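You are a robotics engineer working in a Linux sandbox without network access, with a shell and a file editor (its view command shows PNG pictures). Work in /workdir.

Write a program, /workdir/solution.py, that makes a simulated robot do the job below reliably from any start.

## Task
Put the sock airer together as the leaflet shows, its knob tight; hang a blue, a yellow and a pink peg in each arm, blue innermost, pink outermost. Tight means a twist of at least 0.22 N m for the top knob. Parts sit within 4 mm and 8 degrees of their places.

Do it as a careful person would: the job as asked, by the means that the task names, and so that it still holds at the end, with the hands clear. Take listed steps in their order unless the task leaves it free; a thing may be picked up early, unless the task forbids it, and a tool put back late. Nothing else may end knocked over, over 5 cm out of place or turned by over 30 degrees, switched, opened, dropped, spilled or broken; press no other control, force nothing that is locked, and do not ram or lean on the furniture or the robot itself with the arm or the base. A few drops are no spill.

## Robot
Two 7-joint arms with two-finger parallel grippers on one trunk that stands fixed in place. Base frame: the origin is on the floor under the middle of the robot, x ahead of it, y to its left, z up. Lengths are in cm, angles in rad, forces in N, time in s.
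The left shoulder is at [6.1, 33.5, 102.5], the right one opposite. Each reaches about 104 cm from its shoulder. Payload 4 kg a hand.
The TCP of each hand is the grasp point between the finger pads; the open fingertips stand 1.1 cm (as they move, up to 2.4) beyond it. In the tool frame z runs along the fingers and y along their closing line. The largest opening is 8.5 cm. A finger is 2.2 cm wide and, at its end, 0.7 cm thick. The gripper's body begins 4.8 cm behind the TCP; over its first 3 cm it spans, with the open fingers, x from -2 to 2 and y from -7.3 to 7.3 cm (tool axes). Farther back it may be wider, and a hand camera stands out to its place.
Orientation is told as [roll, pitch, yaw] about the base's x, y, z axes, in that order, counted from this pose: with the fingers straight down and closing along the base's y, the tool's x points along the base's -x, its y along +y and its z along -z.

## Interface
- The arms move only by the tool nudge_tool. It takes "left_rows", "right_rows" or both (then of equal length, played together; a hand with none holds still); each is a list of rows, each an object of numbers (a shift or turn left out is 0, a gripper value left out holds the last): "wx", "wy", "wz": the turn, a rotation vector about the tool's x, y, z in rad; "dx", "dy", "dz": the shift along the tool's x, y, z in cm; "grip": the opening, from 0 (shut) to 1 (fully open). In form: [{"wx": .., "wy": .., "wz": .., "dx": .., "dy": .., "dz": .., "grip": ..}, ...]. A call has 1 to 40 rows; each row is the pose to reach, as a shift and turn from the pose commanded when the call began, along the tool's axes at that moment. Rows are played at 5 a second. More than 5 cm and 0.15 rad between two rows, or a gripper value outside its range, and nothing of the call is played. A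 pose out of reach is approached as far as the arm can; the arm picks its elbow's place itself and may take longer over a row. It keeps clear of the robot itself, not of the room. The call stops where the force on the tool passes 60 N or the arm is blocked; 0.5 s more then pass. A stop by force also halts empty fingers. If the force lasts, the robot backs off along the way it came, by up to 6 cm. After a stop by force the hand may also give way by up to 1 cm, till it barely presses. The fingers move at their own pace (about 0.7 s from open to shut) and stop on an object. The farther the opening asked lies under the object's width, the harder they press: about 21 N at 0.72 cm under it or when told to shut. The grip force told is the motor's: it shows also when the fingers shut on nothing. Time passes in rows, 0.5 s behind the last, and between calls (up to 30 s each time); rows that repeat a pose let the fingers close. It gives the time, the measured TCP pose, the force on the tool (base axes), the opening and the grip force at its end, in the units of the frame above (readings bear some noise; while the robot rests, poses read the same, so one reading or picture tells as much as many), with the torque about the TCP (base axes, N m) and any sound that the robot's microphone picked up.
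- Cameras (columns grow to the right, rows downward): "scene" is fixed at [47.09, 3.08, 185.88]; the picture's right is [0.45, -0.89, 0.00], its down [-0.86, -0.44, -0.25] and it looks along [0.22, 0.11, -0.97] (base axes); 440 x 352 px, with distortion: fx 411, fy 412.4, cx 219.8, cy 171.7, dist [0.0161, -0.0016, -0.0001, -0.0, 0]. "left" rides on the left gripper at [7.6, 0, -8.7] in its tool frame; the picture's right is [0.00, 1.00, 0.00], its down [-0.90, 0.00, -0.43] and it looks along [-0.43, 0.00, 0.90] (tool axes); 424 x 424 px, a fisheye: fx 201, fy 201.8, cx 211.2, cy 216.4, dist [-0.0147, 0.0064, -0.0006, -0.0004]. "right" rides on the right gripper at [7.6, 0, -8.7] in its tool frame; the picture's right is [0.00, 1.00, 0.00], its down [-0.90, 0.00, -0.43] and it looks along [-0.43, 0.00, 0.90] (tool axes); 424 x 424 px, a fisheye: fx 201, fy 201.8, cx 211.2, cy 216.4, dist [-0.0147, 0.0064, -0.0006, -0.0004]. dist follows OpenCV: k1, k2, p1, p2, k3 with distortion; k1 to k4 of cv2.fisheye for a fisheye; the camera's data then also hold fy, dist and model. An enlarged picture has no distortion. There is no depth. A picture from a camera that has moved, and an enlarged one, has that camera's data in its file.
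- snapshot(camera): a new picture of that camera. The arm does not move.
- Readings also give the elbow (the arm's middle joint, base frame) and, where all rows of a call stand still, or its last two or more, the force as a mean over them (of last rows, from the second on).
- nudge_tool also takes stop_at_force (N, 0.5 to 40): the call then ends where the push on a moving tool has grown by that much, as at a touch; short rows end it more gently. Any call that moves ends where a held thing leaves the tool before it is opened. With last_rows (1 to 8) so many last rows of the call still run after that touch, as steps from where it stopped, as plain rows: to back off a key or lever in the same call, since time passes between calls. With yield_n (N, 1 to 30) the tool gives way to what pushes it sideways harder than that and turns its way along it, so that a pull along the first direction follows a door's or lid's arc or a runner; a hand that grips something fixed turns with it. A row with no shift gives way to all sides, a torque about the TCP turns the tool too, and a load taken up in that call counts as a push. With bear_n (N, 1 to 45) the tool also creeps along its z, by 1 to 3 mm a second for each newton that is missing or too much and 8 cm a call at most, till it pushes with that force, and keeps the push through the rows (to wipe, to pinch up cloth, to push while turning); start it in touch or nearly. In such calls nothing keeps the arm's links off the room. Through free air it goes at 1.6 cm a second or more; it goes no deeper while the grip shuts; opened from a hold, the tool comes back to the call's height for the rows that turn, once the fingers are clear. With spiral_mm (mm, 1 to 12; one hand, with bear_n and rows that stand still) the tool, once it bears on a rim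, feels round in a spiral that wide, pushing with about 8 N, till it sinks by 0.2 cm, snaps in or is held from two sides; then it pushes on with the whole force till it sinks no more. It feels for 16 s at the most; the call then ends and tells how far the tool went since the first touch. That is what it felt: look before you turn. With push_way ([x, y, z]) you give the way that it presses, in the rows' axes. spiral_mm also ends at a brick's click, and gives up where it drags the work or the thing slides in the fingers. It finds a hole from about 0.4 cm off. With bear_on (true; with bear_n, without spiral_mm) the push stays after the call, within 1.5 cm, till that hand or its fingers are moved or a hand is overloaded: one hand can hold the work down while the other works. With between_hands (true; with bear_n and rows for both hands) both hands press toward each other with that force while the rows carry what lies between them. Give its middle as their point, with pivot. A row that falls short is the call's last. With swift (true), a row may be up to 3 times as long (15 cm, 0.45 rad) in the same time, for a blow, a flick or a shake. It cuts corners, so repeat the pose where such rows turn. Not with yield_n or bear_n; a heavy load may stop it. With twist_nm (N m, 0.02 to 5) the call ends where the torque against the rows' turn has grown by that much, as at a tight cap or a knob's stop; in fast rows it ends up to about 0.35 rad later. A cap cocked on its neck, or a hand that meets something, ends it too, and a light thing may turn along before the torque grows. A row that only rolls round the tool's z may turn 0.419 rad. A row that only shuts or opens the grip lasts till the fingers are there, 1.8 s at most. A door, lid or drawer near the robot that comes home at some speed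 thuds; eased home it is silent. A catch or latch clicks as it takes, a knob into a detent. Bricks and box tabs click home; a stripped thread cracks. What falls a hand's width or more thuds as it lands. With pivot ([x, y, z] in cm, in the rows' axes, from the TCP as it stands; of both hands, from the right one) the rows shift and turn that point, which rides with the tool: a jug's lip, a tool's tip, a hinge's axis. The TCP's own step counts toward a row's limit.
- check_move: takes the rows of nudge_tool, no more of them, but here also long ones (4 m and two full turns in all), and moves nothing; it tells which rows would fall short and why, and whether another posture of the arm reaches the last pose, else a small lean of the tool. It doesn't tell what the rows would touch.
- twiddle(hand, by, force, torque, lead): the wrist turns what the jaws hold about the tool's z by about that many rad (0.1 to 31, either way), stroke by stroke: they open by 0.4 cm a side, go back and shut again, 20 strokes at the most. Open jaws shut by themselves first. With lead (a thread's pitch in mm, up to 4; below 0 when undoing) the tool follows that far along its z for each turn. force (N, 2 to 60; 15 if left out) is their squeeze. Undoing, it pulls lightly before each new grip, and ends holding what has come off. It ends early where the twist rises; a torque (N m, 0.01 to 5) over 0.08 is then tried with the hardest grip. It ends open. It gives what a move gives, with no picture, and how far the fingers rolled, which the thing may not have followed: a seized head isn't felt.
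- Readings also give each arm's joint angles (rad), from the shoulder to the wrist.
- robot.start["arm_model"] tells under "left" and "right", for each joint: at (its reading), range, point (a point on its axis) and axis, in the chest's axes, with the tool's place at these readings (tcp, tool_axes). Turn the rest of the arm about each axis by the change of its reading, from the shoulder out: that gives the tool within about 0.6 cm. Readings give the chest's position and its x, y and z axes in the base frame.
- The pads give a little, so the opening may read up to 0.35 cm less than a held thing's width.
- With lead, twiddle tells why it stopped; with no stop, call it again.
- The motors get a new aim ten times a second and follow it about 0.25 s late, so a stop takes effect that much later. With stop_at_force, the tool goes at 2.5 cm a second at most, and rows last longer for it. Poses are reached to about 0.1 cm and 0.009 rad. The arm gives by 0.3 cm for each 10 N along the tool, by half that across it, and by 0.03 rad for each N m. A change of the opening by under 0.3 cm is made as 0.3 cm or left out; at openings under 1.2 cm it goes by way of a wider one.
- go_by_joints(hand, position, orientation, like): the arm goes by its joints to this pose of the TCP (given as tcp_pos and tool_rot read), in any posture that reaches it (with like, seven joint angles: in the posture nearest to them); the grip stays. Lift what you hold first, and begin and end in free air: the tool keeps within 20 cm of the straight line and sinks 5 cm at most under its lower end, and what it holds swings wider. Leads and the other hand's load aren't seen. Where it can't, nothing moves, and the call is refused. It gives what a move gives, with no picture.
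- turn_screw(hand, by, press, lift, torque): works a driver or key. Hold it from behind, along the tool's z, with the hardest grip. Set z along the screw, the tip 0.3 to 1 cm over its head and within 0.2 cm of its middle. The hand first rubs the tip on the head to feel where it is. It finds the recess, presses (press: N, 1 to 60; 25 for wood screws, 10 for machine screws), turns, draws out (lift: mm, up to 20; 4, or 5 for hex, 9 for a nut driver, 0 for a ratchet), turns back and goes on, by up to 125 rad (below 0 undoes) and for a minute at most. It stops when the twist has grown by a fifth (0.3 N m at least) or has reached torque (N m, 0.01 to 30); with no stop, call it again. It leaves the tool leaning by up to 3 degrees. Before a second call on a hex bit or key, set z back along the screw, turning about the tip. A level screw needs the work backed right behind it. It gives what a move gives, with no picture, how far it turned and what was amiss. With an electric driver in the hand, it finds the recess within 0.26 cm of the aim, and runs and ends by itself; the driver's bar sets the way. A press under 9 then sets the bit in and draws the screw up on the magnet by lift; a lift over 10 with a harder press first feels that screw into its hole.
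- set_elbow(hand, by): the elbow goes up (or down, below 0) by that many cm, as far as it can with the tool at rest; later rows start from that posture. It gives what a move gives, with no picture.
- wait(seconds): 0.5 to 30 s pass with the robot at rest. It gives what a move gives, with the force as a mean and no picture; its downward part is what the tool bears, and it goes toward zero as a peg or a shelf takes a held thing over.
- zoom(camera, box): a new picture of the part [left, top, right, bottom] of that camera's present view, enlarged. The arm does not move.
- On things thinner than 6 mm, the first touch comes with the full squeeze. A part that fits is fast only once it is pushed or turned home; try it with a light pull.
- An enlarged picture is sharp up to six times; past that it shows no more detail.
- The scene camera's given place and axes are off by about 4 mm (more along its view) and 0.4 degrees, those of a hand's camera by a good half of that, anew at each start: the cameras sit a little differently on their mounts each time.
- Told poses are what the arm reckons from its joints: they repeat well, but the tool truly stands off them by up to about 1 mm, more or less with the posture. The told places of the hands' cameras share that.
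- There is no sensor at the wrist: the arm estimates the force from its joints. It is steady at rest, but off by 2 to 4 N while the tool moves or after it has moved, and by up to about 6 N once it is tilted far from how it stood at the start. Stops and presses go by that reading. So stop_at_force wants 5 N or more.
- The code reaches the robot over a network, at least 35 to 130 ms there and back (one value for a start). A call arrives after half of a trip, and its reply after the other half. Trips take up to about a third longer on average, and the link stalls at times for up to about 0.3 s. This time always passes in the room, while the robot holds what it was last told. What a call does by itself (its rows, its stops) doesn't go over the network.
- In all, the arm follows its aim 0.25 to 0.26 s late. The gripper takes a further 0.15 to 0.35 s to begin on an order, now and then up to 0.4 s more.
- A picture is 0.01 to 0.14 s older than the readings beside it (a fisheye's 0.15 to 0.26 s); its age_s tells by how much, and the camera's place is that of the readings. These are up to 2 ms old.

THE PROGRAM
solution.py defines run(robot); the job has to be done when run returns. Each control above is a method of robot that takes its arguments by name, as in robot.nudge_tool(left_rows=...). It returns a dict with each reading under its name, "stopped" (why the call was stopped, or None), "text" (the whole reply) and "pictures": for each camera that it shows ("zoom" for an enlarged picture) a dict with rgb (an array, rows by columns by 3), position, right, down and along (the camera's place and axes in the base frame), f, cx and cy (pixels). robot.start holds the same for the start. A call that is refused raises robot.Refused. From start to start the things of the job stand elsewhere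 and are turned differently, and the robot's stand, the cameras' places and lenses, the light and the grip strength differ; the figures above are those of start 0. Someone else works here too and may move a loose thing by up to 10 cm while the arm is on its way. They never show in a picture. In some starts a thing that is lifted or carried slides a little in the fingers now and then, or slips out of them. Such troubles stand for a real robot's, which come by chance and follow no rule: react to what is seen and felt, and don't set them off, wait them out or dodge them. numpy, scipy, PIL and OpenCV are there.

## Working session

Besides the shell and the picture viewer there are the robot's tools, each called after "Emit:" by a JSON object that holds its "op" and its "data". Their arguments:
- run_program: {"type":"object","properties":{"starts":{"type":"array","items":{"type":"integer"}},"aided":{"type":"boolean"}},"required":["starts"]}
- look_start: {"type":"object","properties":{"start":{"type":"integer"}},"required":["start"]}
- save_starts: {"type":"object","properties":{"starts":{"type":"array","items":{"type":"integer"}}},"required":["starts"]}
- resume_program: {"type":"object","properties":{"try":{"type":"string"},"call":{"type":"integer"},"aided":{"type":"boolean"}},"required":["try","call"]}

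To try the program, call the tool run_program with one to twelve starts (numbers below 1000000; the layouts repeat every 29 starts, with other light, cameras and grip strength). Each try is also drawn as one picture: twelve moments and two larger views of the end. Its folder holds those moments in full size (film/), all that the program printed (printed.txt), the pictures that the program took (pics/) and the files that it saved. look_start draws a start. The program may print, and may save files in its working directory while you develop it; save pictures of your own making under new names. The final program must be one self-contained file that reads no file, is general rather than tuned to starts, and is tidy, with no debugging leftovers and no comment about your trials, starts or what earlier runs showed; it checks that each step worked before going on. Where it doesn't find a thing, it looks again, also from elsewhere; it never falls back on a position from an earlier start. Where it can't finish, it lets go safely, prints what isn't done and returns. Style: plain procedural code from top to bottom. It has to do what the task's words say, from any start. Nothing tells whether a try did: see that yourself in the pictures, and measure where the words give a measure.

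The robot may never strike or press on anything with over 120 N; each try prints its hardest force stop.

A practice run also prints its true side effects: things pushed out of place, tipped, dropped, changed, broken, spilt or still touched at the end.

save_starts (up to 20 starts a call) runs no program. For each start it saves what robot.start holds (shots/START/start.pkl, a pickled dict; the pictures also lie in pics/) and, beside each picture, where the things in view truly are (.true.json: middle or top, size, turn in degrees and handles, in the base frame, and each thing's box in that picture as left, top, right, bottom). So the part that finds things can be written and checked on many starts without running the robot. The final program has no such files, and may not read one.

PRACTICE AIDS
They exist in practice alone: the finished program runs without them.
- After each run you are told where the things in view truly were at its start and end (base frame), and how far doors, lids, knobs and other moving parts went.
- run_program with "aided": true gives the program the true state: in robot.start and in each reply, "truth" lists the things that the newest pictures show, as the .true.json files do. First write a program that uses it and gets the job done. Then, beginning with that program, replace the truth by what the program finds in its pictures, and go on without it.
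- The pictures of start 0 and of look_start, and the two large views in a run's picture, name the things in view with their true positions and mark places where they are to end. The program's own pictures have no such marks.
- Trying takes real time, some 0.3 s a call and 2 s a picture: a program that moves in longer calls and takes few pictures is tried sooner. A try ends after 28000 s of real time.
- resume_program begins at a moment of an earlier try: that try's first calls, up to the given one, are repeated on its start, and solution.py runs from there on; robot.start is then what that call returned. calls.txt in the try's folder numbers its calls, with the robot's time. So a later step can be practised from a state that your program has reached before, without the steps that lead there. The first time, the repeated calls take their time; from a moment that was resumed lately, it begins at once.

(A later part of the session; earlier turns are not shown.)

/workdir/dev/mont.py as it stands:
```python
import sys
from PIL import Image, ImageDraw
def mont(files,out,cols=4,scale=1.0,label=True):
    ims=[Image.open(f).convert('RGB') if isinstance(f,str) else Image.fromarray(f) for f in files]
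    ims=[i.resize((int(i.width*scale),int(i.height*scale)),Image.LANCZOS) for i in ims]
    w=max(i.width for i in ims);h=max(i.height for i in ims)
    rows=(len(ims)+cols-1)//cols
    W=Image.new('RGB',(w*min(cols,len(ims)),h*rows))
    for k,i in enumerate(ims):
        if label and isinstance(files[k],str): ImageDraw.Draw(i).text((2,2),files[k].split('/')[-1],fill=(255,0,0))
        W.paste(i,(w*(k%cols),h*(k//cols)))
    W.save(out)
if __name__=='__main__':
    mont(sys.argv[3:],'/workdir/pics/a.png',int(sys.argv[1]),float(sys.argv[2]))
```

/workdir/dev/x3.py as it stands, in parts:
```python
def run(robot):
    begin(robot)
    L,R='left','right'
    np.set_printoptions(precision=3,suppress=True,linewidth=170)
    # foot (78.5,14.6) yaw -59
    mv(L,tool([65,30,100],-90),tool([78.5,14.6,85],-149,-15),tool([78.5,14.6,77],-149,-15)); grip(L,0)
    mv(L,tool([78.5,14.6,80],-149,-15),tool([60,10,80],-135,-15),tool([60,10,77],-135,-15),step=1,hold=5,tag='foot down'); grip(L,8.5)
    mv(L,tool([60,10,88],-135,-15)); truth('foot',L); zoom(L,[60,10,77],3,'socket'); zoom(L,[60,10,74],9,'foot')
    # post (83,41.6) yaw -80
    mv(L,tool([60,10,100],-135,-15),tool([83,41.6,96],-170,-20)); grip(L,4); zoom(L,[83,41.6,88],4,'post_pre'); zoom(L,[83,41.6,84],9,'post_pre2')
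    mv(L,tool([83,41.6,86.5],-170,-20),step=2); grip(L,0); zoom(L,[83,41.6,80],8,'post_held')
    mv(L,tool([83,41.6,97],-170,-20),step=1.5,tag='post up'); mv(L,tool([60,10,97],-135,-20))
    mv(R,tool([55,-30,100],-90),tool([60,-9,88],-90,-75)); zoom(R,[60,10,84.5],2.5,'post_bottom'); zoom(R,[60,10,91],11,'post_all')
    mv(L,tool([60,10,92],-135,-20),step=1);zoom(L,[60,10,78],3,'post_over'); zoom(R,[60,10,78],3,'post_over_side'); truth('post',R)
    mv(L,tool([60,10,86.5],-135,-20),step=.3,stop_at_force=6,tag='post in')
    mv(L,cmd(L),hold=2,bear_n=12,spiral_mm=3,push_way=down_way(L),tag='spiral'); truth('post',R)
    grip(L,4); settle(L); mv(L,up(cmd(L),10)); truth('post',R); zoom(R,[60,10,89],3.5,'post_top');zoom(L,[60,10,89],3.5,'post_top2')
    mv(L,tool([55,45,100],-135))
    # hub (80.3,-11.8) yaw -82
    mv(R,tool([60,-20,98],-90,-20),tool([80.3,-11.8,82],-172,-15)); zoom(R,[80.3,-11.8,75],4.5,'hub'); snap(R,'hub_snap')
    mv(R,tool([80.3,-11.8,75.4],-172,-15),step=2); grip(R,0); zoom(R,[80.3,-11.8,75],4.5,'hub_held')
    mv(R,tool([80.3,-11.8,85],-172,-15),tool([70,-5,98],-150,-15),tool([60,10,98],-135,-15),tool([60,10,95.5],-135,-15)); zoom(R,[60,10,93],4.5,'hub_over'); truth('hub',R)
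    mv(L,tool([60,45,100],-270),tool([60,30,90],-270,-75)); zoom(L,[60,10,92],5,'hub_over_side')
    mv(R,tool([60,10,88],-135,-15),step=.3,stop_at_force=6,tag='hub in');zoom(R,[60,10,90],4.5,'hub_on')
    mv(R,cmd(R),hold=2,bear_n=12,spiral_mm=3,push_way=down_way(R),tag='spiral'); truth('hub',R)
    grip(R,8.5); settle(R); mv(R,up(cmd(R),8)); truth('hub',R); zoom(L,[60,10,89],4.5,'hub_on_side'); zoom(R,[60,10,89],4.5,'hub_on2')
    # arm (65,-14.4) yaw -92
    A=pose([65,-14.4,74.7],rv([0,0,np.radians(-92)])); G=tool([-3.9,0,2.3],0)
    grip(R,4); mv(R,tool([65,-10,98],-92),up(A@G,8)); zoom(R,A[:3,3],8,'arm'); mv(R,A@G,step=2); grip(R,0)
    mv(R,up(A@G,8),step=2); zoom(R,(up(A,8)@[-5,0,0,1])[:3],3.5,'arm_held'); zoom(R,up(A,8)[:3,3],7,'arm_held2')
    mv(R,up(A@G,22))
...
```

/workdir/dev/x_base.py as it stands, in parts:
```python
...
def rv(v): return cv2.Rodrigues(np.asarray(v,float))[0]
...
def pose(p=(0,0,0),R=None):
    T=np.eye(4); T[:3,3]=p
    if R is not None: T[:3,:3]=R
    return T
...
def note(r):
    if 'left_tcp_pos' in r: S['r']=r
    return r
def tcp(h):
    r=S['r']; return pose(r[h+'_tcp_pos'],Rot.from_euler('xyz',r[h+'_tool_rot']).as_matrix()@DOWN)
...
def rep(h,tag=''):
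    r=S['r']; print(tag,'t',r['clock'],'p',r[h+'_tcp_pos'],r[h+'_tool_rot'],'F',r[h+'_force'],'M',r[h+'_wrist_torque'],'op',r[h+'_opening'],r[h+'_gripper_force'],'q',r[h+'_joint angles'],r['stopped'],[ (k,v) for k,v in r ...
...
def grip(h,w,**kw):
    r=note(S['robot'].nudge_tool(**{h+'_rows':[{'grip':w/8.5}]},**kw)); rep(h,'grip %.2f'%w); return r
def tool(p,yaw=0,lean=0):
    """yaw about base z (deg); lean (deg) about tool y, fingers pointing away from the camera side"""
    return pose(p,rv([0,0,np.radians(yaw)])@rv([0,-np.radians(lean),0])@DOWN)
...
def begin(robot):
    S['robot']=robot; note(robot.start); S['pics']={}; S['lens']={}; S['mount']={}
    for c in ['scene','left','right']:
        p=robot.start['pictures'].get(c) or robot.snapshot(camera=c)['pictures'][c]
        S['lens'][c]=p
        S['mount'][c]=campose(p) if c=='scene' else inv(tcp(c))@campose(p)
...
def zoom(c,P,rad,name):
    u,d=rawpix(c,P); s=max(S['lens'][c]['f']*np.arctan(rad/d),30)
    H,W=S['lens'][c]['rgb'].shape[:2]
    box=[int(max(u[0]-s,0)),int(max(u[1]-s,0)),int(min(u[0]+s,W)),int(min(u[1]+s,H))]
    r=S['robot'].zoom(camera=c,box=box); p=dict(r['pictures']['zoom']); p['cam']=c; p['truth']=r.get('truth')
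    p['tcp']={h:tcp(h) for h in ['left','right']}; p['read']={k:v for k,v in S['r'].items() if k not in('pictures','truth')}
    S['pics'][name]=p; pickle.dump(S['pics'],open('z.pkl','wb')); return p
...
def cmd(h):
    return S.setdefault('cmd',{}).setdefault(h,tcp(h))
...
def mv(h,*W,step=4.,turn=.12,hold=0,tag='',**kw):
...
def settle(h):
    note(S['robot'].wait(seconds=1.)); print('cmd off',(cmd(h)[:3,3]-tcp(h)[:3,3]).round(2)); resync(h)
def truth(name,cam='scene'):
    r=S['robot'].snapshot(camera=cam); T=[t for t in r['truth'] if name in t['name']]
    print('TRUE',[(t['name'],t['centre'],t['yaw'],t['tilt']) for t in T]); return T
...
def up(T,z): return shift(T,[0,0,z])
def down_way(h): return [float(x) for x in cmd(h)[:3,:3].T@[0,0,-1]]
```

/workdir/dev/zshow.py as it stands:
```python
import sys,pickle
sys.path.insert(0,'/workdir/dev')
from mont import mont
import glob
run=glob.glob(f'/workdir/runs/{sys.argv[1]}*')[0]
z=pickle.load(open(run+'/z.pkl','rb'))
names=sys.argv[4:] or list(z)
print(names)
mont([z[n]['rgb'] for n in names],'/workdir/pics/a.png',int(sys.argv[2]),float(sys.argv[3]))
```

Emit:
{"op": "run_program", "data": {"starts": [1], "aided": true}}

```text
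start 1: the program crashed; ended at 36 s after 19 calls; force stops 0; side effects: airer post is still touched; picture: runs/006_start1/film.png
truly, at the start (base frame, cm): airer foot middle [78.5, 14.6, 74.6], turned -59.0 degrees; square post middle [83.0, 41.6, 81.8], turned -80.0 degrees; square hub middle [80.3, -11.8, 74.0], turned -82.0 degrees; slotted arm middle [66.7, 46.5, 74.7], turned -80.0 degrees; slotted arm middle [74.1, 45.3, 74.7], turned 85.0 degrees; slotted arm middle [65.0, -14.4, 74.7], turned -92.0 degrees; slotted arm middle [70.5, -14.6, 74.7], turned -92.0 degrees; pink airer peg middle [57.9, 52.7, 75.9], turned -80.0 degrees; blue airer peg middle [58.7, 48.6, 75.9], turned -80.0 degrees; yellow airer peg middle [59.4, 44.4, 75.9], turned -80.0 degrees; yellow airer peg middle [60.2, 40.3, 75.9], turned -80.0 degrees; pink airer peg middle [60.9, 36.2, 75.9], turned -80.0 degrees; blue airer peg middle [61.7, 32.0, 75.9], turned -80.0 degrees; yellow airer peg middle [57.8, -6.3, 75.9], turned -92.0 degrees; pink airer peg middle [57.6, -10.5, 75.9], turned -92.0 degrees; blue airer peg middle [57.4, -14.7, 75.9], turned -92.0 degrees
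truly, at the end (base frame, cm): airer foot middle [59.8, 10.0, 74.6], turned -45.0 degrees; square post middle [60.1, 10.1, 92.3], turned -45.0 degrees; square hub middle [80.3, -11.8, 74.0], turned -82.0 degrees; slotted arm middle [66.7, 46.5, 74.7], turned -80.0 degrees; slotted arm middle [74.1, 45.3, 74.7], turned 85.0 degrees; slotted arm middle [65.0, -14.4, 74.7], turned -92.0 degrees; slotted arm middle [70.5, -14.6, 74.7], turned -92.0 degrees; pink airer peg middle [57.9, 52.7, 75.9], turned -80.0 degrees; blue airer peg middle [58.7, 48.6, 75.9], turned -80.0 degrees; yellow airer peg middle [59.4, 44.4, 75.9], turned -80.0 degrees; yellow airer peg middle [60.2, 40.3, 75.9], turned -80.0 degrees; pink airer peg middle [60.9, 36.2, 75.9], turned -80.0 degrees; blue airer peg middle [61.7, 32.0, 75.9], turned -80.0 degrees; yellow airer peg middle [57.8, -6.3, 75.9], turned -92.0 degrees; pink airer peg middle [57.6, -10.5, 75.9], turned -92.0 degrees; blue airer peg middle [57.4, -14.7, 75.9], turned -92.0 degrees
grip 0.00 t 8.8 p [78.53, 14.66, 76.96] [0.002, 0.264, -2.597] F [1.6, -1.5, 0.1] M [0.43, 0.09, 0.29] op 3.2 26.9 q [0.466, 1.241, 0.492, 0.684, -0.297, 1.094, -0.764] None []
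err [-0.02  0.04  0.06] [ 0.005  0.007 -0.002] real 8.0 foot down t 16.0 p [59.98, 10.04, 77.06] [-0.009, 0.26, -2.361] F [1.1, 1.0, -12.1] M [0.14, 0.13, -0.12] op 3.2 27.2 q [0.852, 0.972, 0.593, 1.421, -0.323, 0.794, -1.063] None []
grip 8.50 t 18.1 p [60.01, 10.01, 77.09] [-0.005, 0.258, -2.361] F [-0.2, 0.4, -0.5] M [-0.01, 0.05, -0.06] op 8.48 0.0 q [0.848, 0.969, 0.59, 1.422, -0.323, 0.792, -1.059] None []
TRUE [('airer foot', [59.8, 10.0, 74.6], -45.0, 0)]
grip 4.00 t 24.8 p [82.98, 41.58, 96.01] [0.002, 0.347, -2.969] F [-0.5, -0.4, -1.1] M [0.17, -0.05, -0.07] op 4.03 0.0 q [-0.01, 1.007, 0.37, 0.576, -0.325, 1.241, 0.038] None []
grip 0.00 t 28.1 p [82.97, 41.61, 86.51] [0.002, 0.347, -2.969] F [-0.1, -0.9, -0.1] M [0.15, 0.06, 0.14] op 1.6 27.5 q [0.019, 1.058, 0.377, 0.785, -0.368, 0.997, 0.091] None []
err [-0.04  0.05 -0.02] [-0.002  0.002 -0.003] real 2.7 post up t 30.5 p [82.96, 41.65, 96.98] [0.002, 0.347, -2.969] F [-0.6, -0.3, -2.4] M [0.09, -0.09, 0.04] op 1.6 26.5 q [-0.012, 1.009, 0.386, 0.543, -0.339, 1.276, 0.037] None []
err [ -7.09 -29.08  12.95] [-1.274 -0.366  0.471] real 3.3  t 36.1 p [52.91, -38.08, 100.95] [0.003, -0.002, -1.015] F [-1.7, 1.1, 0.9] M [-0.23, -0.13, 0.11] op 8.51 0.0 q [0.569, 1.182, 2.053, 1.477, -1.185, 2.049, -3.06] None []
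Traceback (most recent call last):
  File "solution.py", line 106, in run
    mv(R,tool([55,-30,100],-90),tool([60,-9,88],-90,-75)); zoom(R,[60,10,84.5],2.5,'post_bottom'); zoom(R,[60,10,91],11,'post_all')
                                                           ~~~~^^^^^^^^^^^^^^^^^^^^^^^^^^^^^^^^^^
  File "solution.py", line 59, in zoom
    r=S['robot'].zoom(camera=c,box=box); p=dict(r['pictures']['zoom']); p['cam']=c; p['truth']=r.get('truth')
Refused: the op, or a key or number that it needs
```

```bash
cd /workdir; cat runs/006_start1/printed.txt | sed -e 's/ q \[[^]]*\]//' | head -26| cut -c1-420; python3 dev/zshow.py 006 7 0.62
```

```text
grip 0.00 t 8.8 p [78.53, 14.66, 76.96] [0.002, 0.264, -2.597] F [1.6, -1.5, 0.1] M [0.43, 0.09, 0.29] op 3.2 26.9 None []
err [-0.02  0.04  0.06] [ 0.005  0.007 -0.002] real 8.0 foot down t 16.0 p [59.98, 10.04, 77.06] [-0.009, 0.26, -2.361] F [1.1, 1.0, -12.1] M [0.14, 0.13, -0.12] op 3.2 27.2 None []
grip 8.50 t 18.1 p [60.01, 10.01, 77.09] [-0.005, 0.258, -2.361] F [-0.2, 0.4, -0.5] M [-0.01, 0.05, -0.06] op 8.48 0.0 None []
TRUE [('airer foot', [59.8, 10.0, 74.6], -45.0, 0)]
grip 4.00 t 24.8 p [82.98, 41.58, 96.01] [0.002, 0.347, -2.969] F [-0.5, -0.4, -1.1] M [0.17, -0.05, -0.07] op 4.03 0.0 None []
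grip 0.00 t 28.1 p [82.97, 41.61, 86.51] [0.002, 0.347, -2.969] F [-0.1, -0.9, -0.1] M [0.15, 0.06, 0.14] op 1.6 27.5 None []
err [-0.04  0.05 -0.02] [-0.002  0.002 -0.003] real 2.7 post up t 30.5 p [82.96, 41.65, 96.98] [0.002, 0.347, -2.969] F [-0.6, -0.3, -2.4] M [0.09, -0.09, 0.04] op 1.6 26.5 None []
err [ -7.09 -29.08  12.95] [-1.274 -0.366  0.471] real 3.3  t 36.1 p [52.91, -38.08, 100.95] [0.003, -0.002, -1.015] F [-1.7, 1.1, 0.9] M [-0.23, -0.13, 0.11] op 8.51 0.0 None []
Traceback (most recent call last):
  File "solution.py", line 106, in run
    mv(R,tool([55,-30,100],-90),tool([60,-9,88],-90,-75)); zoom(R,[60,10,84.5],2.5,'post_bottom'); zoom(R,[60,10,91],11,'post_all')
                                                           ~~~~^^^^^^^^^^^^^^^^^^^^^^^^^^^^^^^^^^
  File "solution.py", line 59, in zoom
    r=S['robot'].zoom(camera=c,box=box); p=dict(r['pictures']['zoom']); p['cam']=c; p['truth']=r.get('truth')
Refused: the op, or a key or number that it needs
['socket', 'foot', 'post_pre', 'post_pre2', 'post_held']
```

View /workdir/pics/a.png

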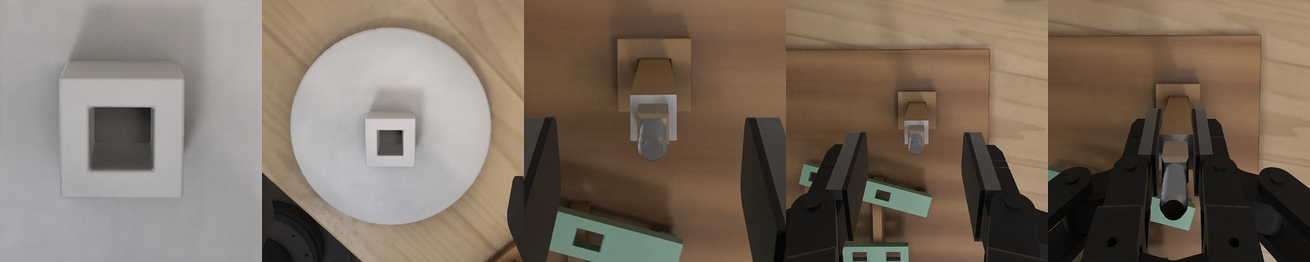

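```bash
cd /workdir; python3 - <<'E'
import pickle, numpy as np, json
np.set_printoptions(precision=2,suppress=True,linewidth=170)
for i in list(range(0,12))+[19,26,27,32]:
    s=pickle.load(open(f'/workdir/shots/{i}/start.pkl','rb'))
    print(i,np.array(s['left_joint angles']),s['left_elbow'][2],np.array(s['right_joint angles']),s['right_elbow'][2])
for i in range(29):
    T={}
    for j in (i,i+29):
      if j<40:
        for c in ['scene','left','right']:
            for t in json.load(open(f'shots/{j}/pics/000_{c}.true.json'))['things']: T[(t['name'],tuple(t['centre']))]=t
    pegs=[t for t in T.values() if 'peg' in t['name']]; post=[t for t in T.values() if 'post' in t['name']][0]
    a=np.radians(post['yaw']); R=np.array([[np.cos(a),-np.sin(a)],[np.sin(a),np.cos(a)]])
    near=[t for t in pegs if np.linalg.norm(np.subtract(t['centre'],post['centre']))<32]; far=[t for t in pegs if t not in near]
    c=np.mean([t['centre'] for t in near],0)
    print(i,len(near),len(far),set((t['tilt'],t['centre'][2]) for t in pegs),c[:2],near[0]['yaw'],(post['centre'][:2]-c[:2])@R,far[0]['centre'][:2],far[0]['yaw'])
E
```

```text
0 [ 0.16  0.26  0.55  1.61 -0.14  1.31 -2.73] 142.99 [ 0.63  0.29 -0.15  1.47  0.04  1.39  2.36] 142.8
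1 [ 0.22  0.75  1.04  1.3  -0.64  1.44 -2.36] 133.0 [ 0.02  0.47  0.73  1.41 -0.31  1.38 -2.43] 139.9
2 [-0.07  0.56  0.61  1.4  -0.33  1.28 -2.44] 137.79 [ 0.36  0.48 -0.36  1.47  0.18  1.22  2.4 ] 139.8
3 [ 0.56  0.43 -0.41  1.41  0.17  1.34  2.17] 140.8 [-0.04  0.55  0.71  1.37 -0.36  1.35 -2.38] 138.11
4 [ 0.07  0.21  0.49  1.61 -0.1   1.35 -2.7 ] 143.61 [ 0.69  0.32 -0.1   1.5   0.03  1.32  2.35] 142.4
5 [-0.07  0.54  0.69  1.4  -0.34  1.33 -2.37] 138.41 [ 0.21  0.64 -0.55  1.17  0.32  1.41  2.43] 136.4
6 [-0.96  0.43  0.46  1.4  -0.19  1.36 -1.72] 140.6 [ 0.91  0.49 -0.01  1.28  0.    1.36  2.23] 139.5
7 [ 0.02  0.45  0.66  1.51 -0.28  1.28 -2.47] 140.19 [ 0.85  0.4   0.02  1.27 -0.01  1.48  2.31] 141.29
8 [ 0.03  0.55  0.67  1.43 -0.34  1.29 -2.48] 138.3 [ 0.7   0.3  -0.08  1.42  0.02  1.42  2.36] 142.6
9 [ 0.13  0.34  0.61  1.55 -0.2   1.31 -2.64] 142.09 [ 0.67  0.31 -0.11  1.51  0.03  1.33  2.36] 142.62
10 [ 2.21 -0.68  1.64  1.62  0.68  1.49  2.52] 135.7 [ 0.37  0.39 -0.3   1.31  0.11  1.46  2.48] 141.41
11 [ 0.24  0.48  0.68  1.56 -0.31  1.22 -2.65] 139.69 [ 0.19  0.63 -0.56  1.15  0.33  1.45  2.44] 136.59
19 [-1.12  0.45  0.21  1.51 -0.1   1.2  -1.8 ] 140.3 [ 0.83  0.4   0.    1.41 -0.    1.34  2.31] 141.31
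26 [-0.95  0.45  0.48  1.48 -0.21  1.26 -1.69] 140.21 [ 0.9   0.45  0.04  1.3  -0.02  1.39  2.27] 140.29
27 [ 0.81  0.64  0.02  0.86 -0.01  1.64  2.35] 136.31 [-0.28  0.42  0.53  1.33 -0.21  1.44 -2.34] 140.69
32 [ 0.83  0.66  0.03  0.82 -0.02  1.66  2.34] 135.61 [ 0.15  0.39  0.8   1.53 -0.29  1.33 -2.47] 141.2
0 6 3 {(0, 75.9)} [60.27 44.7 ] -87.0 [ 5.  22.7] [60.0, -7.4] -90.0
1 6 3 {(0, 75.9)} [59.8  42.37] -80.0 [ 4.78 22.71] [57.8, -6.3] -92.0
2 6 3 {(0, 75.9)} [57.13 43.4 ] -90.0 [ 5.1  22.67] [58.1, -8.0] -90.0
3 7 3 {(0, 75.9)} [ 70.07 -13.37] -133.0 [ 5.25 22.71] [31.8, -49.6] -135.0
4 6 3 {(0, 75.9)} [57.53 45.48] -99.0 [ 5.1  22.64] [58.9, -8.3] -90.0
5 6 3 {(0, 75.9)} [58.92 46.05] -101.0 [ 4.9  22.74] [58.1, -8.0] -90.0
6 6 3 {(0, 75.9)} [14.5  68.38] -40.0 [ 5.1  22.71] [49.4, 30.1] -43.0
7 6 3 {(0, 75.9)} [57.55 50.  ] -91.0 [ 4.8  22.74] [56.0, -2.7] -86.0
8 6 3 {(0, 75.9)} [57.17 45.1 ] -86.0 [ 5.   22.74] [60.1, -8.5] -92.0
9 6 3 {(0, 75.9)} [57.32 43.7 ] -88.0 [ 4.9  22.73] [57.4, -8.2] -88.0
10 6 3 {(0, 75.9)} [56.45 43.8 ] -88.0 [ 4.99 22.69] [57.2, -7.7] -88.0
11 6 3 {(0, 75.9)} [59.8 43.7] -93.0 [ 5.12 22.7 ] [56.0, -8.1] -90.0
12 6 3 {(0, 75.9)} [61.08 44.5 ] -94.0 [ 5.13 22.73] [57.6, -7.0] -93.0
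13 6 3 {(0, 75.9)} [59.3 48.4] -89.0 [ 5.2  22.61] [58.1, -3.0] -90.0
14 6 3 {(0, 75.9)} [66.57 52.8 ] -81.0 [ 5.02 22.73] [63.1, 2.0] -90.0
15 6 3 {(0, 75.9)} [63.02 53.23] -95.0 [ 4.87 22.69] [64.5, 2.3] -93.0
16 6 3 {(0, 75.9)} [58.35 45.8 ] -88.0 [ 5.09 22.69] [57.8, -6.2] -93.0
17 6 3 {(0, 75.9)} [61.8  47.32] -81.0 [ 4.83 22.72] [58.0, -3.3] -91.0
18 6 3 {(0, 75.9)} [57.65 45.68] -95.0 [ 4.93 22.67] [58.4, -7.3] -93.0
19 6 3 {(0, 75.9)} [16.65 65.05] -45.0 [ 4.81 22.7 ] [54.3, 28.9] -47.0
20 6 3 {(0, 75.9)} [63.   52.77] -93.0 [ 4.89 22.69] [63.0, 3.4] -94.0
21 6 3 {(0, 75.9)} [56.53 46.  ] -90.0 [ 5.2  22.67] [57.2, -7.5] -86.0
22 6 3 {(0, 75.9)} [58.33 44.28] -84.0 [ 5.08 22.66] [57.1, -7.5] -86.0
23 6 3 {(0, 75.9)} [57.23 45.1 ] -99.0 [ 4.81 22.7 ] [58.3, -8.2] -91.0
24 6 3 {(0, 75.9)} [58.88 46.  ] -90.0 [ 5.   22.72] [58.1, -8.0] -90.0
25 6 3 {(0, 75.9)} [57.88 48.9 ] -89.0 [ 5.2  22.63] [58.1, -3.0] -90.0
26 6 3 {(0, 75.9)} [21.12 67.4 ] -49.0 [ 5.14 22.68] [57.4, 31.9] -45.0
27 6 3 {(0, 75.9)} [ 67.6  -14.57] -135.0 [ 5.04 22.72] [34.2, -50.4] -137.0
28 6 3 {(0, 75.9)} [63.1 42.5] -90.0 [ 5.  22.7] [63.5, -8.1] -86.0
```

```bash
cd /workdir; python3 - <<'E'
s=open('dev/x3.py').read()
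s=s.replace("    # foot (78","""    note(robot.go_by_joints(hand=R,position=[50,-33,100],orientation=[0,0,3.1416],like=[0,.5,0,1.4,0,1.2,0])); rep(R,'joints')
    note(robot.go_by_joints(hand=L,position=[50,33,100],orientation=[0,0,3.1416],like=[0,.5,0,1.4,0,1.2,0])); rep(L,'joints')
    # foot (78""")
s=s.replace("tool([60,10,80],-135,-15),tool([60,10,77],-135,-15)","tool([60.2,10,80],-135,-15),tool([60.2,10,77],-135,-15)")
s=s.replace("mv(R,tool([55,-30,100],-90),tool([60,-9,88],-90,-75))","mv(R,tool([55,-30,100],-110),tool([52,-7,82],-115,-75),tag='side')")
s=s.replace("mv(L,tool([60,45,100],-270),tool([60,30,90],-270,-75))","mv(L,tool([60,45,100],-225),tool([52,26,83],-235,-80),tag='side')")
open('dev/x3.py','w').write(s)
E
cat dev/x_base.py dev/x3.py > solution.py
```

```text
(no output)
```

Emit:
{"op": "run_program", "data": {"starts": [1], "aided": true}}

```text
start 1: the program ran to its end; ended at 157 s after 83 calls; force stops 0; side effects: none; picture: runs/007_start1/film.png
truly, at the start (base frame, cm): airer foot middle [78.5, 14.6, 74.6], turned -59.0 degrees; square post middle [83.0, 41.6, 81.8], turned -80.0 degrees; square hub middle [80.3, -11.8, 74.0], turned -82.0 degrees; slotted arm middle [66.7, 46.5, 74.7], turned -80.0 degrees; slotted arm middle [74.1, 45.3, 74.7], turned 85.0 degrees; slotted arm middle [65.0, -14.4, 74.7], turned -92.0 degrees; slotted arm middle [70.5, -14.6, 74.7], turned -92.0 degrees; pink airer peg middle [57.9, 52.7, 75.9], turned -80.0 degrees; blue airer peg middle [58.7, 48.6, 75.9], turned -80.0 degrees; yellow airer peg middle [59.4, 44.4, 75.9], turned -80.0 degrees; yellow airer peg middle [60.2, 40.3, 75.9], turned -80.0 degrees; pink airer peg middle [60.9, 36.2, 75.9], turned -80.0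 degrees; blue airer peg middle [61.7, 32.0, 75.9], turned -80.0 degrees; yellow airer peg middle [57.8, -6.3, 75.9], turned -92.0 degrees; pink airer peg middle [57.6, -10.5, 75.9], turned -92.0 degrees; blue airer peg middle [57.4, -14.7, 75.9], turned -92.0 degrees
truly, at the end (base frame, cm): airer foot middle [60.1, 10.0, 74.6], turned -45.0 degrees; square post middle [60.0, 9.9, 83.2], turned -45.0 degrees; square hub middle [59.9, 9.8, 88.8], turned -45.0 degrees; slotted arm middle [66.7, 46.5, 74.7], turned -80.0 degrees; slotted arm middle [74.1, 45.3, 74.7], turned 85.0 degrees; slotted arm middle [54.2, 4.2, 89.0], turned -135.0 degrees; slotted arm middle [70.5, -14.6, 74.7], turned -92.0 degrees; pink airer peg middle [57.9, 52.7, 75.9], turned -80.0 degrees; blue airer peg middle [58.7, 48.6, 75.9], turned -80.0 degrees; yellow airer peg middle [59.4, 44.4, 75.9], turned -80.0 degrees; yellow airer peg middle [60.2, 40.3, 75.9], turned -80.0 degrees; pink airer peg middle [60.9, 36.2, 75.9], turned -80.0 degrees; blue airer peg middle [61.7, 32.0, 75.9], turned -80.0 degrees; yellow airer peg middle [57.8, -6.3, 75.9], turned -92.0 degrees; pink airer peg middle [57.6, -10.5, 75.9], turned -92.0 degrees; blue airer peg middle [57.4, -14.7, 75.9], turned -92.0 degrees
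-0.002, 0.272, -2.351] F [-2.3, 0.4, 0.9] M [-0.21, -0.21, -0.05] op 8.51 0.1 q [0.571, 0.846, -0.176, 1.075, 0.119, 0.96, 0.066] None []
cmd off [-0.01  0.    0.  ]
TRUE [('square hub', [60.1, 10.0, 88.8], -45.0, 0)]
grip 4.00 t 118.4 p [60.14, 9.88, 98.3] [-0.002, 0.272, -2.351] F [-0.7, 0.8, 0.3] M [-0.18, 0.05, -0.03] op 4.0 0.0 q [0.576, 0.792, -0.182, 0.918, 0.108, 1.168, 0.077] None []
err [0.1  0.05 0.52] [-0.    -0.002 -0.   ] real 1.9  t 123.0 p [65.24, -10.45, 77.52] [0.002, 0.0, -1.606] F [-5.3, -2.6, 9.1] M [0.02, -0.06, 0.16] op 4.03 1.3 q [0.244, 1.052, -0.278, 1.054, 0.274, 1.066, 1.018] None []
grip 0.00 t 124.6 p [65.13, -10.39, 77.69] [0.0, 0.0, -1.606] F [-6.1, -2.4, 13.2] M [-0.01, 0.0, 0.02] op 2.21 26.6 q [0.244, 1.051, -0.278, 1.054, 0.274, 1.07, 1.016] None []
TRUE [('slotted arm', [66.7, 46.5, 74.7], -80.0, 0), ('slotted arm', [74.1, 45.3, 74.7], 85.0, 0), ('slotted arm', [54.3, 4.3, 95.3], -135.0, 0), ('slotted arm', [70.5, -14.6, 74.7], -92.0, 0)]
err [0.02 0.04 1.98] [ 0.004 -0.001  0.002] real 4.1 arm in t 134.6 p [57.12, 7.14, 92.28] [-0.002, 0.004, -2.354] F [-3.7, 0.8, 1.5] M [-0.22, -0.4, -0.01] op 2.21 26.7 q [0.609, 0.939, -0.157, 0.775, 0.126, 1.431, 0.068] stopped in row 10 (right hand): the force on the tool changed by as much as was asked; the commanded pose now lies on the row's line, as far along as the tool got []
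err [ 0.2  -0.12 -0.04] [ 0.006 -0.006  0.024] real 31.6 spiral t 151.8 p [57.32, 7.02, 92.24] [-0.002, 0.012, -2.33] F [-3.2, 1.6, 7.1] M [-0.07, -0.13, -0.02] op 2.21 26.6 q [0.604, 0.934, -0.159, 0.787, 0.126, 1.415, 0.094] None [('the right tool went since the first touch', [0.13, -0.15, -0.03])]
TRUE [('slotted arm', [66.7, 46.5, 74.7], -80.0, 0), ('slotted arm', [74.1, 45.3, 74.7], 85.0, 0), ('slotted arm', [54.6, 4.2, 89.2], -134.0, 1), ('slotted arm', [70.5, -14.6, 74.7], -92.0, 0)]
grip 4.00 t 153.8 p [57.3, 7.02, 92.26] [-0.003, 0.014, -2.33] F [-1.3, 1.2, 0.0] M [-0.25, -0.04, -0.02] op 4.0 0.0 q [0.604, 0.934, -0.161, 0.789, 0.126, 1.414, 0.094] None []
cmd off [ 0.02 -0.01 -0.02]
err [ 0.08 -0.11 -0.62] [-0.012  0.005 -0.   ] real 1.0  t 156.6 p [57.38, 6.92, 99.64] [0.002, 0.002, -2.33] F [-1.7, -0.3, 0.5] M [-0.01, -0.02, 0.06] op 4.0 0.2 q [0.621, 0.935, -0.152, 0.546, 0.124, 1.663, 0.112] None []
TRUE [('slotted arm', [66.7, 46.5, 74.7], -80.0, 0), ('slotted arm', [74.1, 45.3, 74.7], 85.0, 0), ('slotted arm', [54.2, 4.2, 89.0], -135.0, 3), ('slotted arm', [70.5, -14.6, 74.7], -92.0, 0)]
```

```bash
cd /workdir; cat runs/007_start1/printed.txt | grep -v '^grip' | head -19| cut -c1-520; python3 dev/zshow.py 007 7 0.62
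```

```text
joints t 7.7 p [50.07, -33.01, 99.98] [-0.003, -0.004, 3.138] F [-1.1, -1.4, 0.7] M [0.22, -0.01, -0.03] op 8.51 0.1 q [-0.08, 0.361, -0.105, 1.569, 0.037, 1.216, -0.035] None []
joints t 15.2 p [50.02, 33.0, 99.97] [0.0, -0.004, 3.138] F [-0.4, -0.3, 0.6] M [0.1, 0.04, -0.13] op 8.51 0.0 q [-0.077, 0.36, -0.105, 1.569, 0.038, 1.216, -0.031] None []
err [0.15 0.1  0.14] [-0.001 -0.003  0.008] real 4.0  t 21.1 p [78.65, 14.7, 77.14] [0.002, 0.264, -2.592] F [-0.2, -1.3, -0.7] M [0.23, -0.01, 0.05] op 8.51 0.1 q [0.361, 1.223, 0.124, 0.663, 0.094, 1.089, -0.915] None []
err [0.2  0.08 0.22] [0.002 0.005 0.001] real 8.4 foot down t 29.8 p [60.4, 10.08, 77.22] [-0.005, 0.26, -2.356] F [1.1, 0.6, -10.3] M [0.34, 0.21, -0.06] op 3.2 26.8 q [0.663, 0.92, 0.246, 1.398, 0.08, 0.775, -1.36] None []
TRUE [('airer foot', [60.1, 10.0, 74.6], -45.0, 0)]
err [-0.07  0.12  0.19] [ 0.003 -0.004  0.004] real 3.0 post up t 44.7 p [82.93, 41.72, 97.19] [-0.002, 0.353, -2.964] F [-0.1, 0.0, -2.8] M [0.04, 0.03, -0.12] op 1.6 26.9 q [-0.096, 0.998, 0.031, 0.541, 0.0, 1.251, -0.07] None []
err [-0.04 -0.02  0.01] [-0.    -0.005  0.006] real 5.7 side t 52.4 p [51.96, -7.02, 82.01] [0.019, 1.311, -1.983] F [-1.7, 2.9, -0.8] M [-0.3, 0.13, -0.3] op 8.51 0.2 q [-0.841, 1.761, -1.22, 2.142, -0.003, -0.236, 1.883] None []
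TRUE [('square post', [60.1, 10.0, 87.3], -45.0, 0)]
err [0.11 0.02 1.41] [ 0.003 -0.     0.003] real 5.1 post in t 59.2 p [60.11, 10.02, 87.91] [-0.002, 0.351, -2.354] F [0.4, -0.4, -0.9] M [0.29, 0.17, 0.13] op 1.6 27.3 q [0.763, 0.766, 0.337, 1.367, 0.134, 0.951, -1.388] stopped in row 17 (left hand): the force on the tool changed by as much as was asked; the commanded pose now lies on the row's line, as far along as the tool got []
err [-0.02 -0.04 -0.04] [ 0.    -0.01  -0.023] real 26.1 spiral t 76.4 p [60.09, 9.98, 87.87] [0.005, 0.358, -2.375] F [-1.1, -0.3, 6.8] M [0.1, -0.1, 0.07] op 1.6 27.4 q [0.768, 0.757, 0.34, 1.388, 0.138, 0.925, -1.374] None [('the left tool went since the first touch', [-0.04, -0.03, -0.04])]
TRUE [('square post', [60.1, 10.0, 83.1], -46.0, 0)]
cmd off [ 0.01 -0.01  0.  ]
err [-0.09  0.03 -0.53] [-0.004  0.009  0.008] real 0.8  t 81.3 p [59.99, 10.02, 97.34] [0.003, 0.347, -2.368] F [0.2, 0.1, -1.1] M [0.14, -0.11, -0.05] op 4.03 0.1 q [0.757, 0.658, 0.342, 1.241, 0.134, 1.166, -1.316] None []
TRUE [('square post', [60.1, 10.0, 83.1], -46.0, 0)]
err [-0.46  0.02 -0.49] [-0.     0.003  0.012] real 1.7  t 84.1 p [54.54, 45.02, 99.51] [-0.002, -0.002, -2.344] F [-0.8, -0.8, -0.3] M [0.16, -0.09, -0.07] op 4.03 0.0 q [-0.066, 0.499, 0.29, 1.375, -0.141, 1.292, -0.435] None []
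err [-0.22  0.04 -0.05] [-0.002 -0.002  0.002] real 4.4  t 96.4 p [59.78, 10.04, 95.45] [0.003, 0.262, -2.353] F [-1.7, -0.6, -0.8] M [0.08, -0.24, 0.09] op 5.6 27.1 q [0.586, 0.808, -0.175, 0.974, 0.117, 1.107, 0.059] None []
TRUE [('square hub', [59.8, 10.0, 94.0], -45.0, 0)]
err [-0.34 -0.01 -0.39] [-0.002  0.004  0.016] real 6.9 side t 102.5 p [51.66, 25.99, 82.61] [0.025, 1.396, 2.222] F [-1.1, -2.0, -0.9] M [0.02, 0.25, 0.36] op 4.03 0.0 q [-1.353, 1.737, -1.121, 2.133, -0.576, 0.126, 2.552] None []
err [-0.15 -0.01  4.37] [-0.002 -0.002  0.002] real 4.5 hub in t 106.0 p [59.85, 9.99, 92.37] [0.003, 0.262, -2.353] F [-2.7, 1.2, 1.3] M [-0.21, -0.22, -0.02] op 5.6 26.8 q [0.583, 0.831, -0.171, 1.03, 0.12, 1.028, 0.056] stopped in row 14 (right hand): the force on the tool changed by as much as was asked; the commanded pose now lies on the row's line, as far along as the tool got []
['socket', 'foot', 'post_pre', 'post_pre2', 'post_held', 'post_bottom', 'post_all', 'post_over', 'post_over_side', 'post_top', 'post_top2', 'hub', 'hub_snap', 'hub_held', 'hub_over', 'hub_over_side', 'hub_on', 'hub_on_side', 'hub_on2', 'arm', 'arm_held', 'arm_held2', 'tenon', 'arm_side', 'arm_over', 'arm_over_side', 'arm_in_side', 'arm_in_side2', 'arm_in']
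```

View /workdir/pics/a.png

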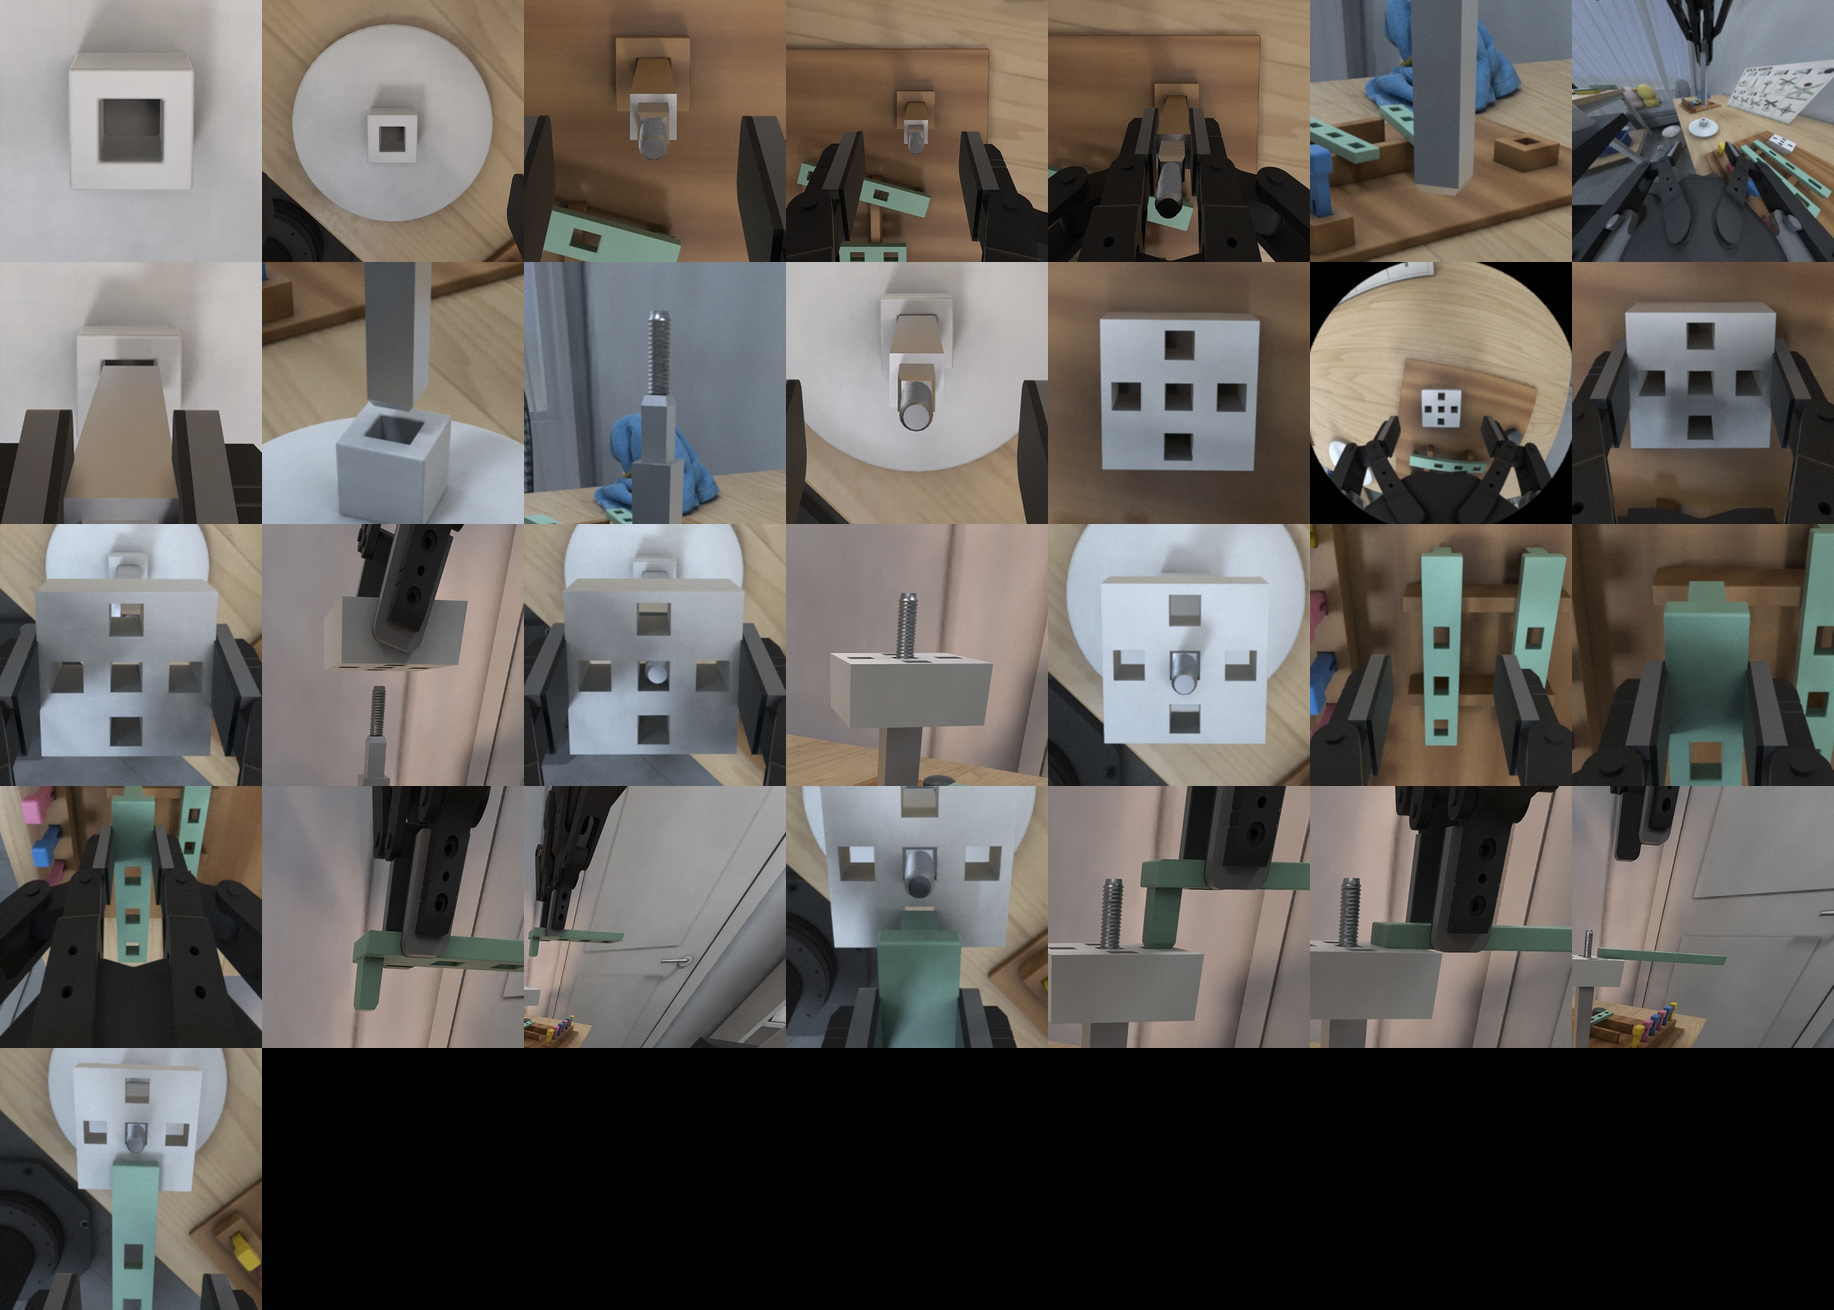

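```bash
cd /workdir; sed -i "s/S\['robot'\]=robot; note(robot.start);/S['robot']=robot; note(robot.wait(seconds=.5));/" dev/x_base.py
cat > dev/x4.py <<'E'
def dark(p,z):
    g=p['rgb'].astype(float); m=((g.max(2)<110)&(g[...,0]-g[...,2]<8)).astype('u1'); m=cv2.morphologyEx(m,cv2.MORPH_OPEN,np.ones((5,5)))
    n,lab,st,c=cv2.connectedComponentsWithStats(m); ok=[i for i in range(1,n) if st[i,4]>1500]; u=c[min(ok,key=lambda i:np.linalg.norm(c[i]-np.array(m.shape[::-1])/2))]
    d=(u[0]-p['cx'])/p['f']*p['right']+(u[1]-p['cy'])/p['f']*p['down']+p['along']; return p['position']+d*(z-p['position'][2])/d[2]
def run(robot):
    print(robot.start.keys())
    begin(robot)
    L,R='left','right'
    np.set_printoptions(precision=3,suppress=True,linewidth=170)
    mv(R,tool([55,-25,98],-170)); grip(R,7)
    K=dark(zoom('scene',[79,-27,74],8,'k0'),74); print(K)
    mv(R,tool(K+[0,0,8],-180,-20),hold=3); K=dark(zoom(R,K,4,'k1'),74); print(K)
    mv(R,tool(K+[0,0,1.5],-180,-20),step=2,hold=3); grip(R,0); zoom(R,K,4,'k2')
    mv(R,tool(K+[0,0,18],-180,-20),tool([52,-5,98],-170,-20),hold=3); zoom(L,[52,-5,96.5],3,'k_side')
    mv(R,tool([52,5,103],-120,-80),hold=3); zoom(L,[52,6,103],4,'k_under')
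    mv(R,tool([52,-5,98],-170,-20),tool([72,-3,98],-170,-20),tool([72,2,80],-170,-20));mv(R,tool([72,2,74.65],-170,-20),step=1); grip(R,7); mv(R,tool([72,2,82],-170,-20)); grip(R,4)
    mv(L,tool([52,35,98],-235,-70),tool([55,45,100],-200),tag='back')
    for h,c,yaw,goal,lean in [(L,[74.1,45.3,74.7],85,45,0),(R,[70.5,-14.6,74.7],-92,-45,-10),(L,[66.7,46.5,74.7],-80,135,0)]:
        A=pose(c,rv([0,0,np.radians(yaw)])); G=tool([-3.9,0,2.85],0,lean)
        hub=truth('hub','right')[0]
        B=pose(hub['centre'][:2]+[0],rv([0,0,np.radians(goal)]))@pose([8,0,89.3])
        home=tool([55,45 if h==L else -20,98],-170 if h==L else -100)
        mv(h,home,up(A@G,8),hold=3); mv(h,A@G,step=2,hold=2); grip(h,0); mv(h,up(A@G,20),home,up(B@G,5),hold=3)
        mv(h,up(B@G,-.5),step=.3,stop_at_force=6,tag='arm in')
        if tcp(h)[2,3]>(B@G)[2,3]+.5: mv(h,cmd(h),hold=2,bear_n=8,spiral_mm=4,push_way=down_way(h),tag='spiral')
        grip(h,4); settle(h); mv(h,up(cmd(h),5),home)
    truth('arm')
    grip(L,7); mv(L,tool([70,30,98],-200,-10),tool([74,2,98],-180,-20),tool([72,2,82],-170,-10),hold=3,tag='over knob'); K=dark(zoom(L,[72,2,73.1],4,'k3'),73.1); print(K)
E
cat dev/x_base.py dev/x4.py | sed -e '/grip(L,7); mv(L,tool(\[70,30/d' -e 's/tool(\[72,-3,98\],-170,-20),tool(\[72,2,80\],-170,-20));mv(R,tool(\[72,2,74.65\],-170,-20),step=1); grip(R,7); mv(R,tool(\[72,2,82\],-170,-20))/tool(K+[0,0,18],-180,-20));mv(R,tool(K+[0,0,1.55],-180,-20),step=2); grip(R,7); mv(R,tool(K+[0,0,18],-180,-20))/' > solution.py
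cat >> solution.py <<'E'
    grip(R,7); mv(R,tool(K+[0,0,8],-180,-20),hold=3); K=dark(zoom(R,K,4,'k1b'),74); print(K)
    mv(R,tool(K+[0,0,1.5],-180,-20),step=2,hold=3); grip(R,0); mv(R,tool(K+[0,0,5],-180,-20),tool(K+[-6,0,5],-180,-20));mv(R,tool(K+[-6,0,1.55],-180,-20),step=1); grip(R,7)
    mv(R,tool(K+[-6,0,1.8],-180,0),hold=3); grip(R,0); zoom(R,K+[-6,0,0],4,'k4')
    post=truth('post','left'); hub=truth('hub','left')[0]; c=hub['centre'][:2]
    mv(R,tool([65,-25,90],-180),tool([58,-10,97],-150),tool(c+[95.6],-135),hold=4,tag='over')
    mv(L,tool([60,45,100],-225),tool([58,32,83],-255,-85),tag='side'); zoom(L,c+[92],4,'knob_over_side'); zoom(R,c+[92],5,'knob_over')
E
```

```text
(no output)
```

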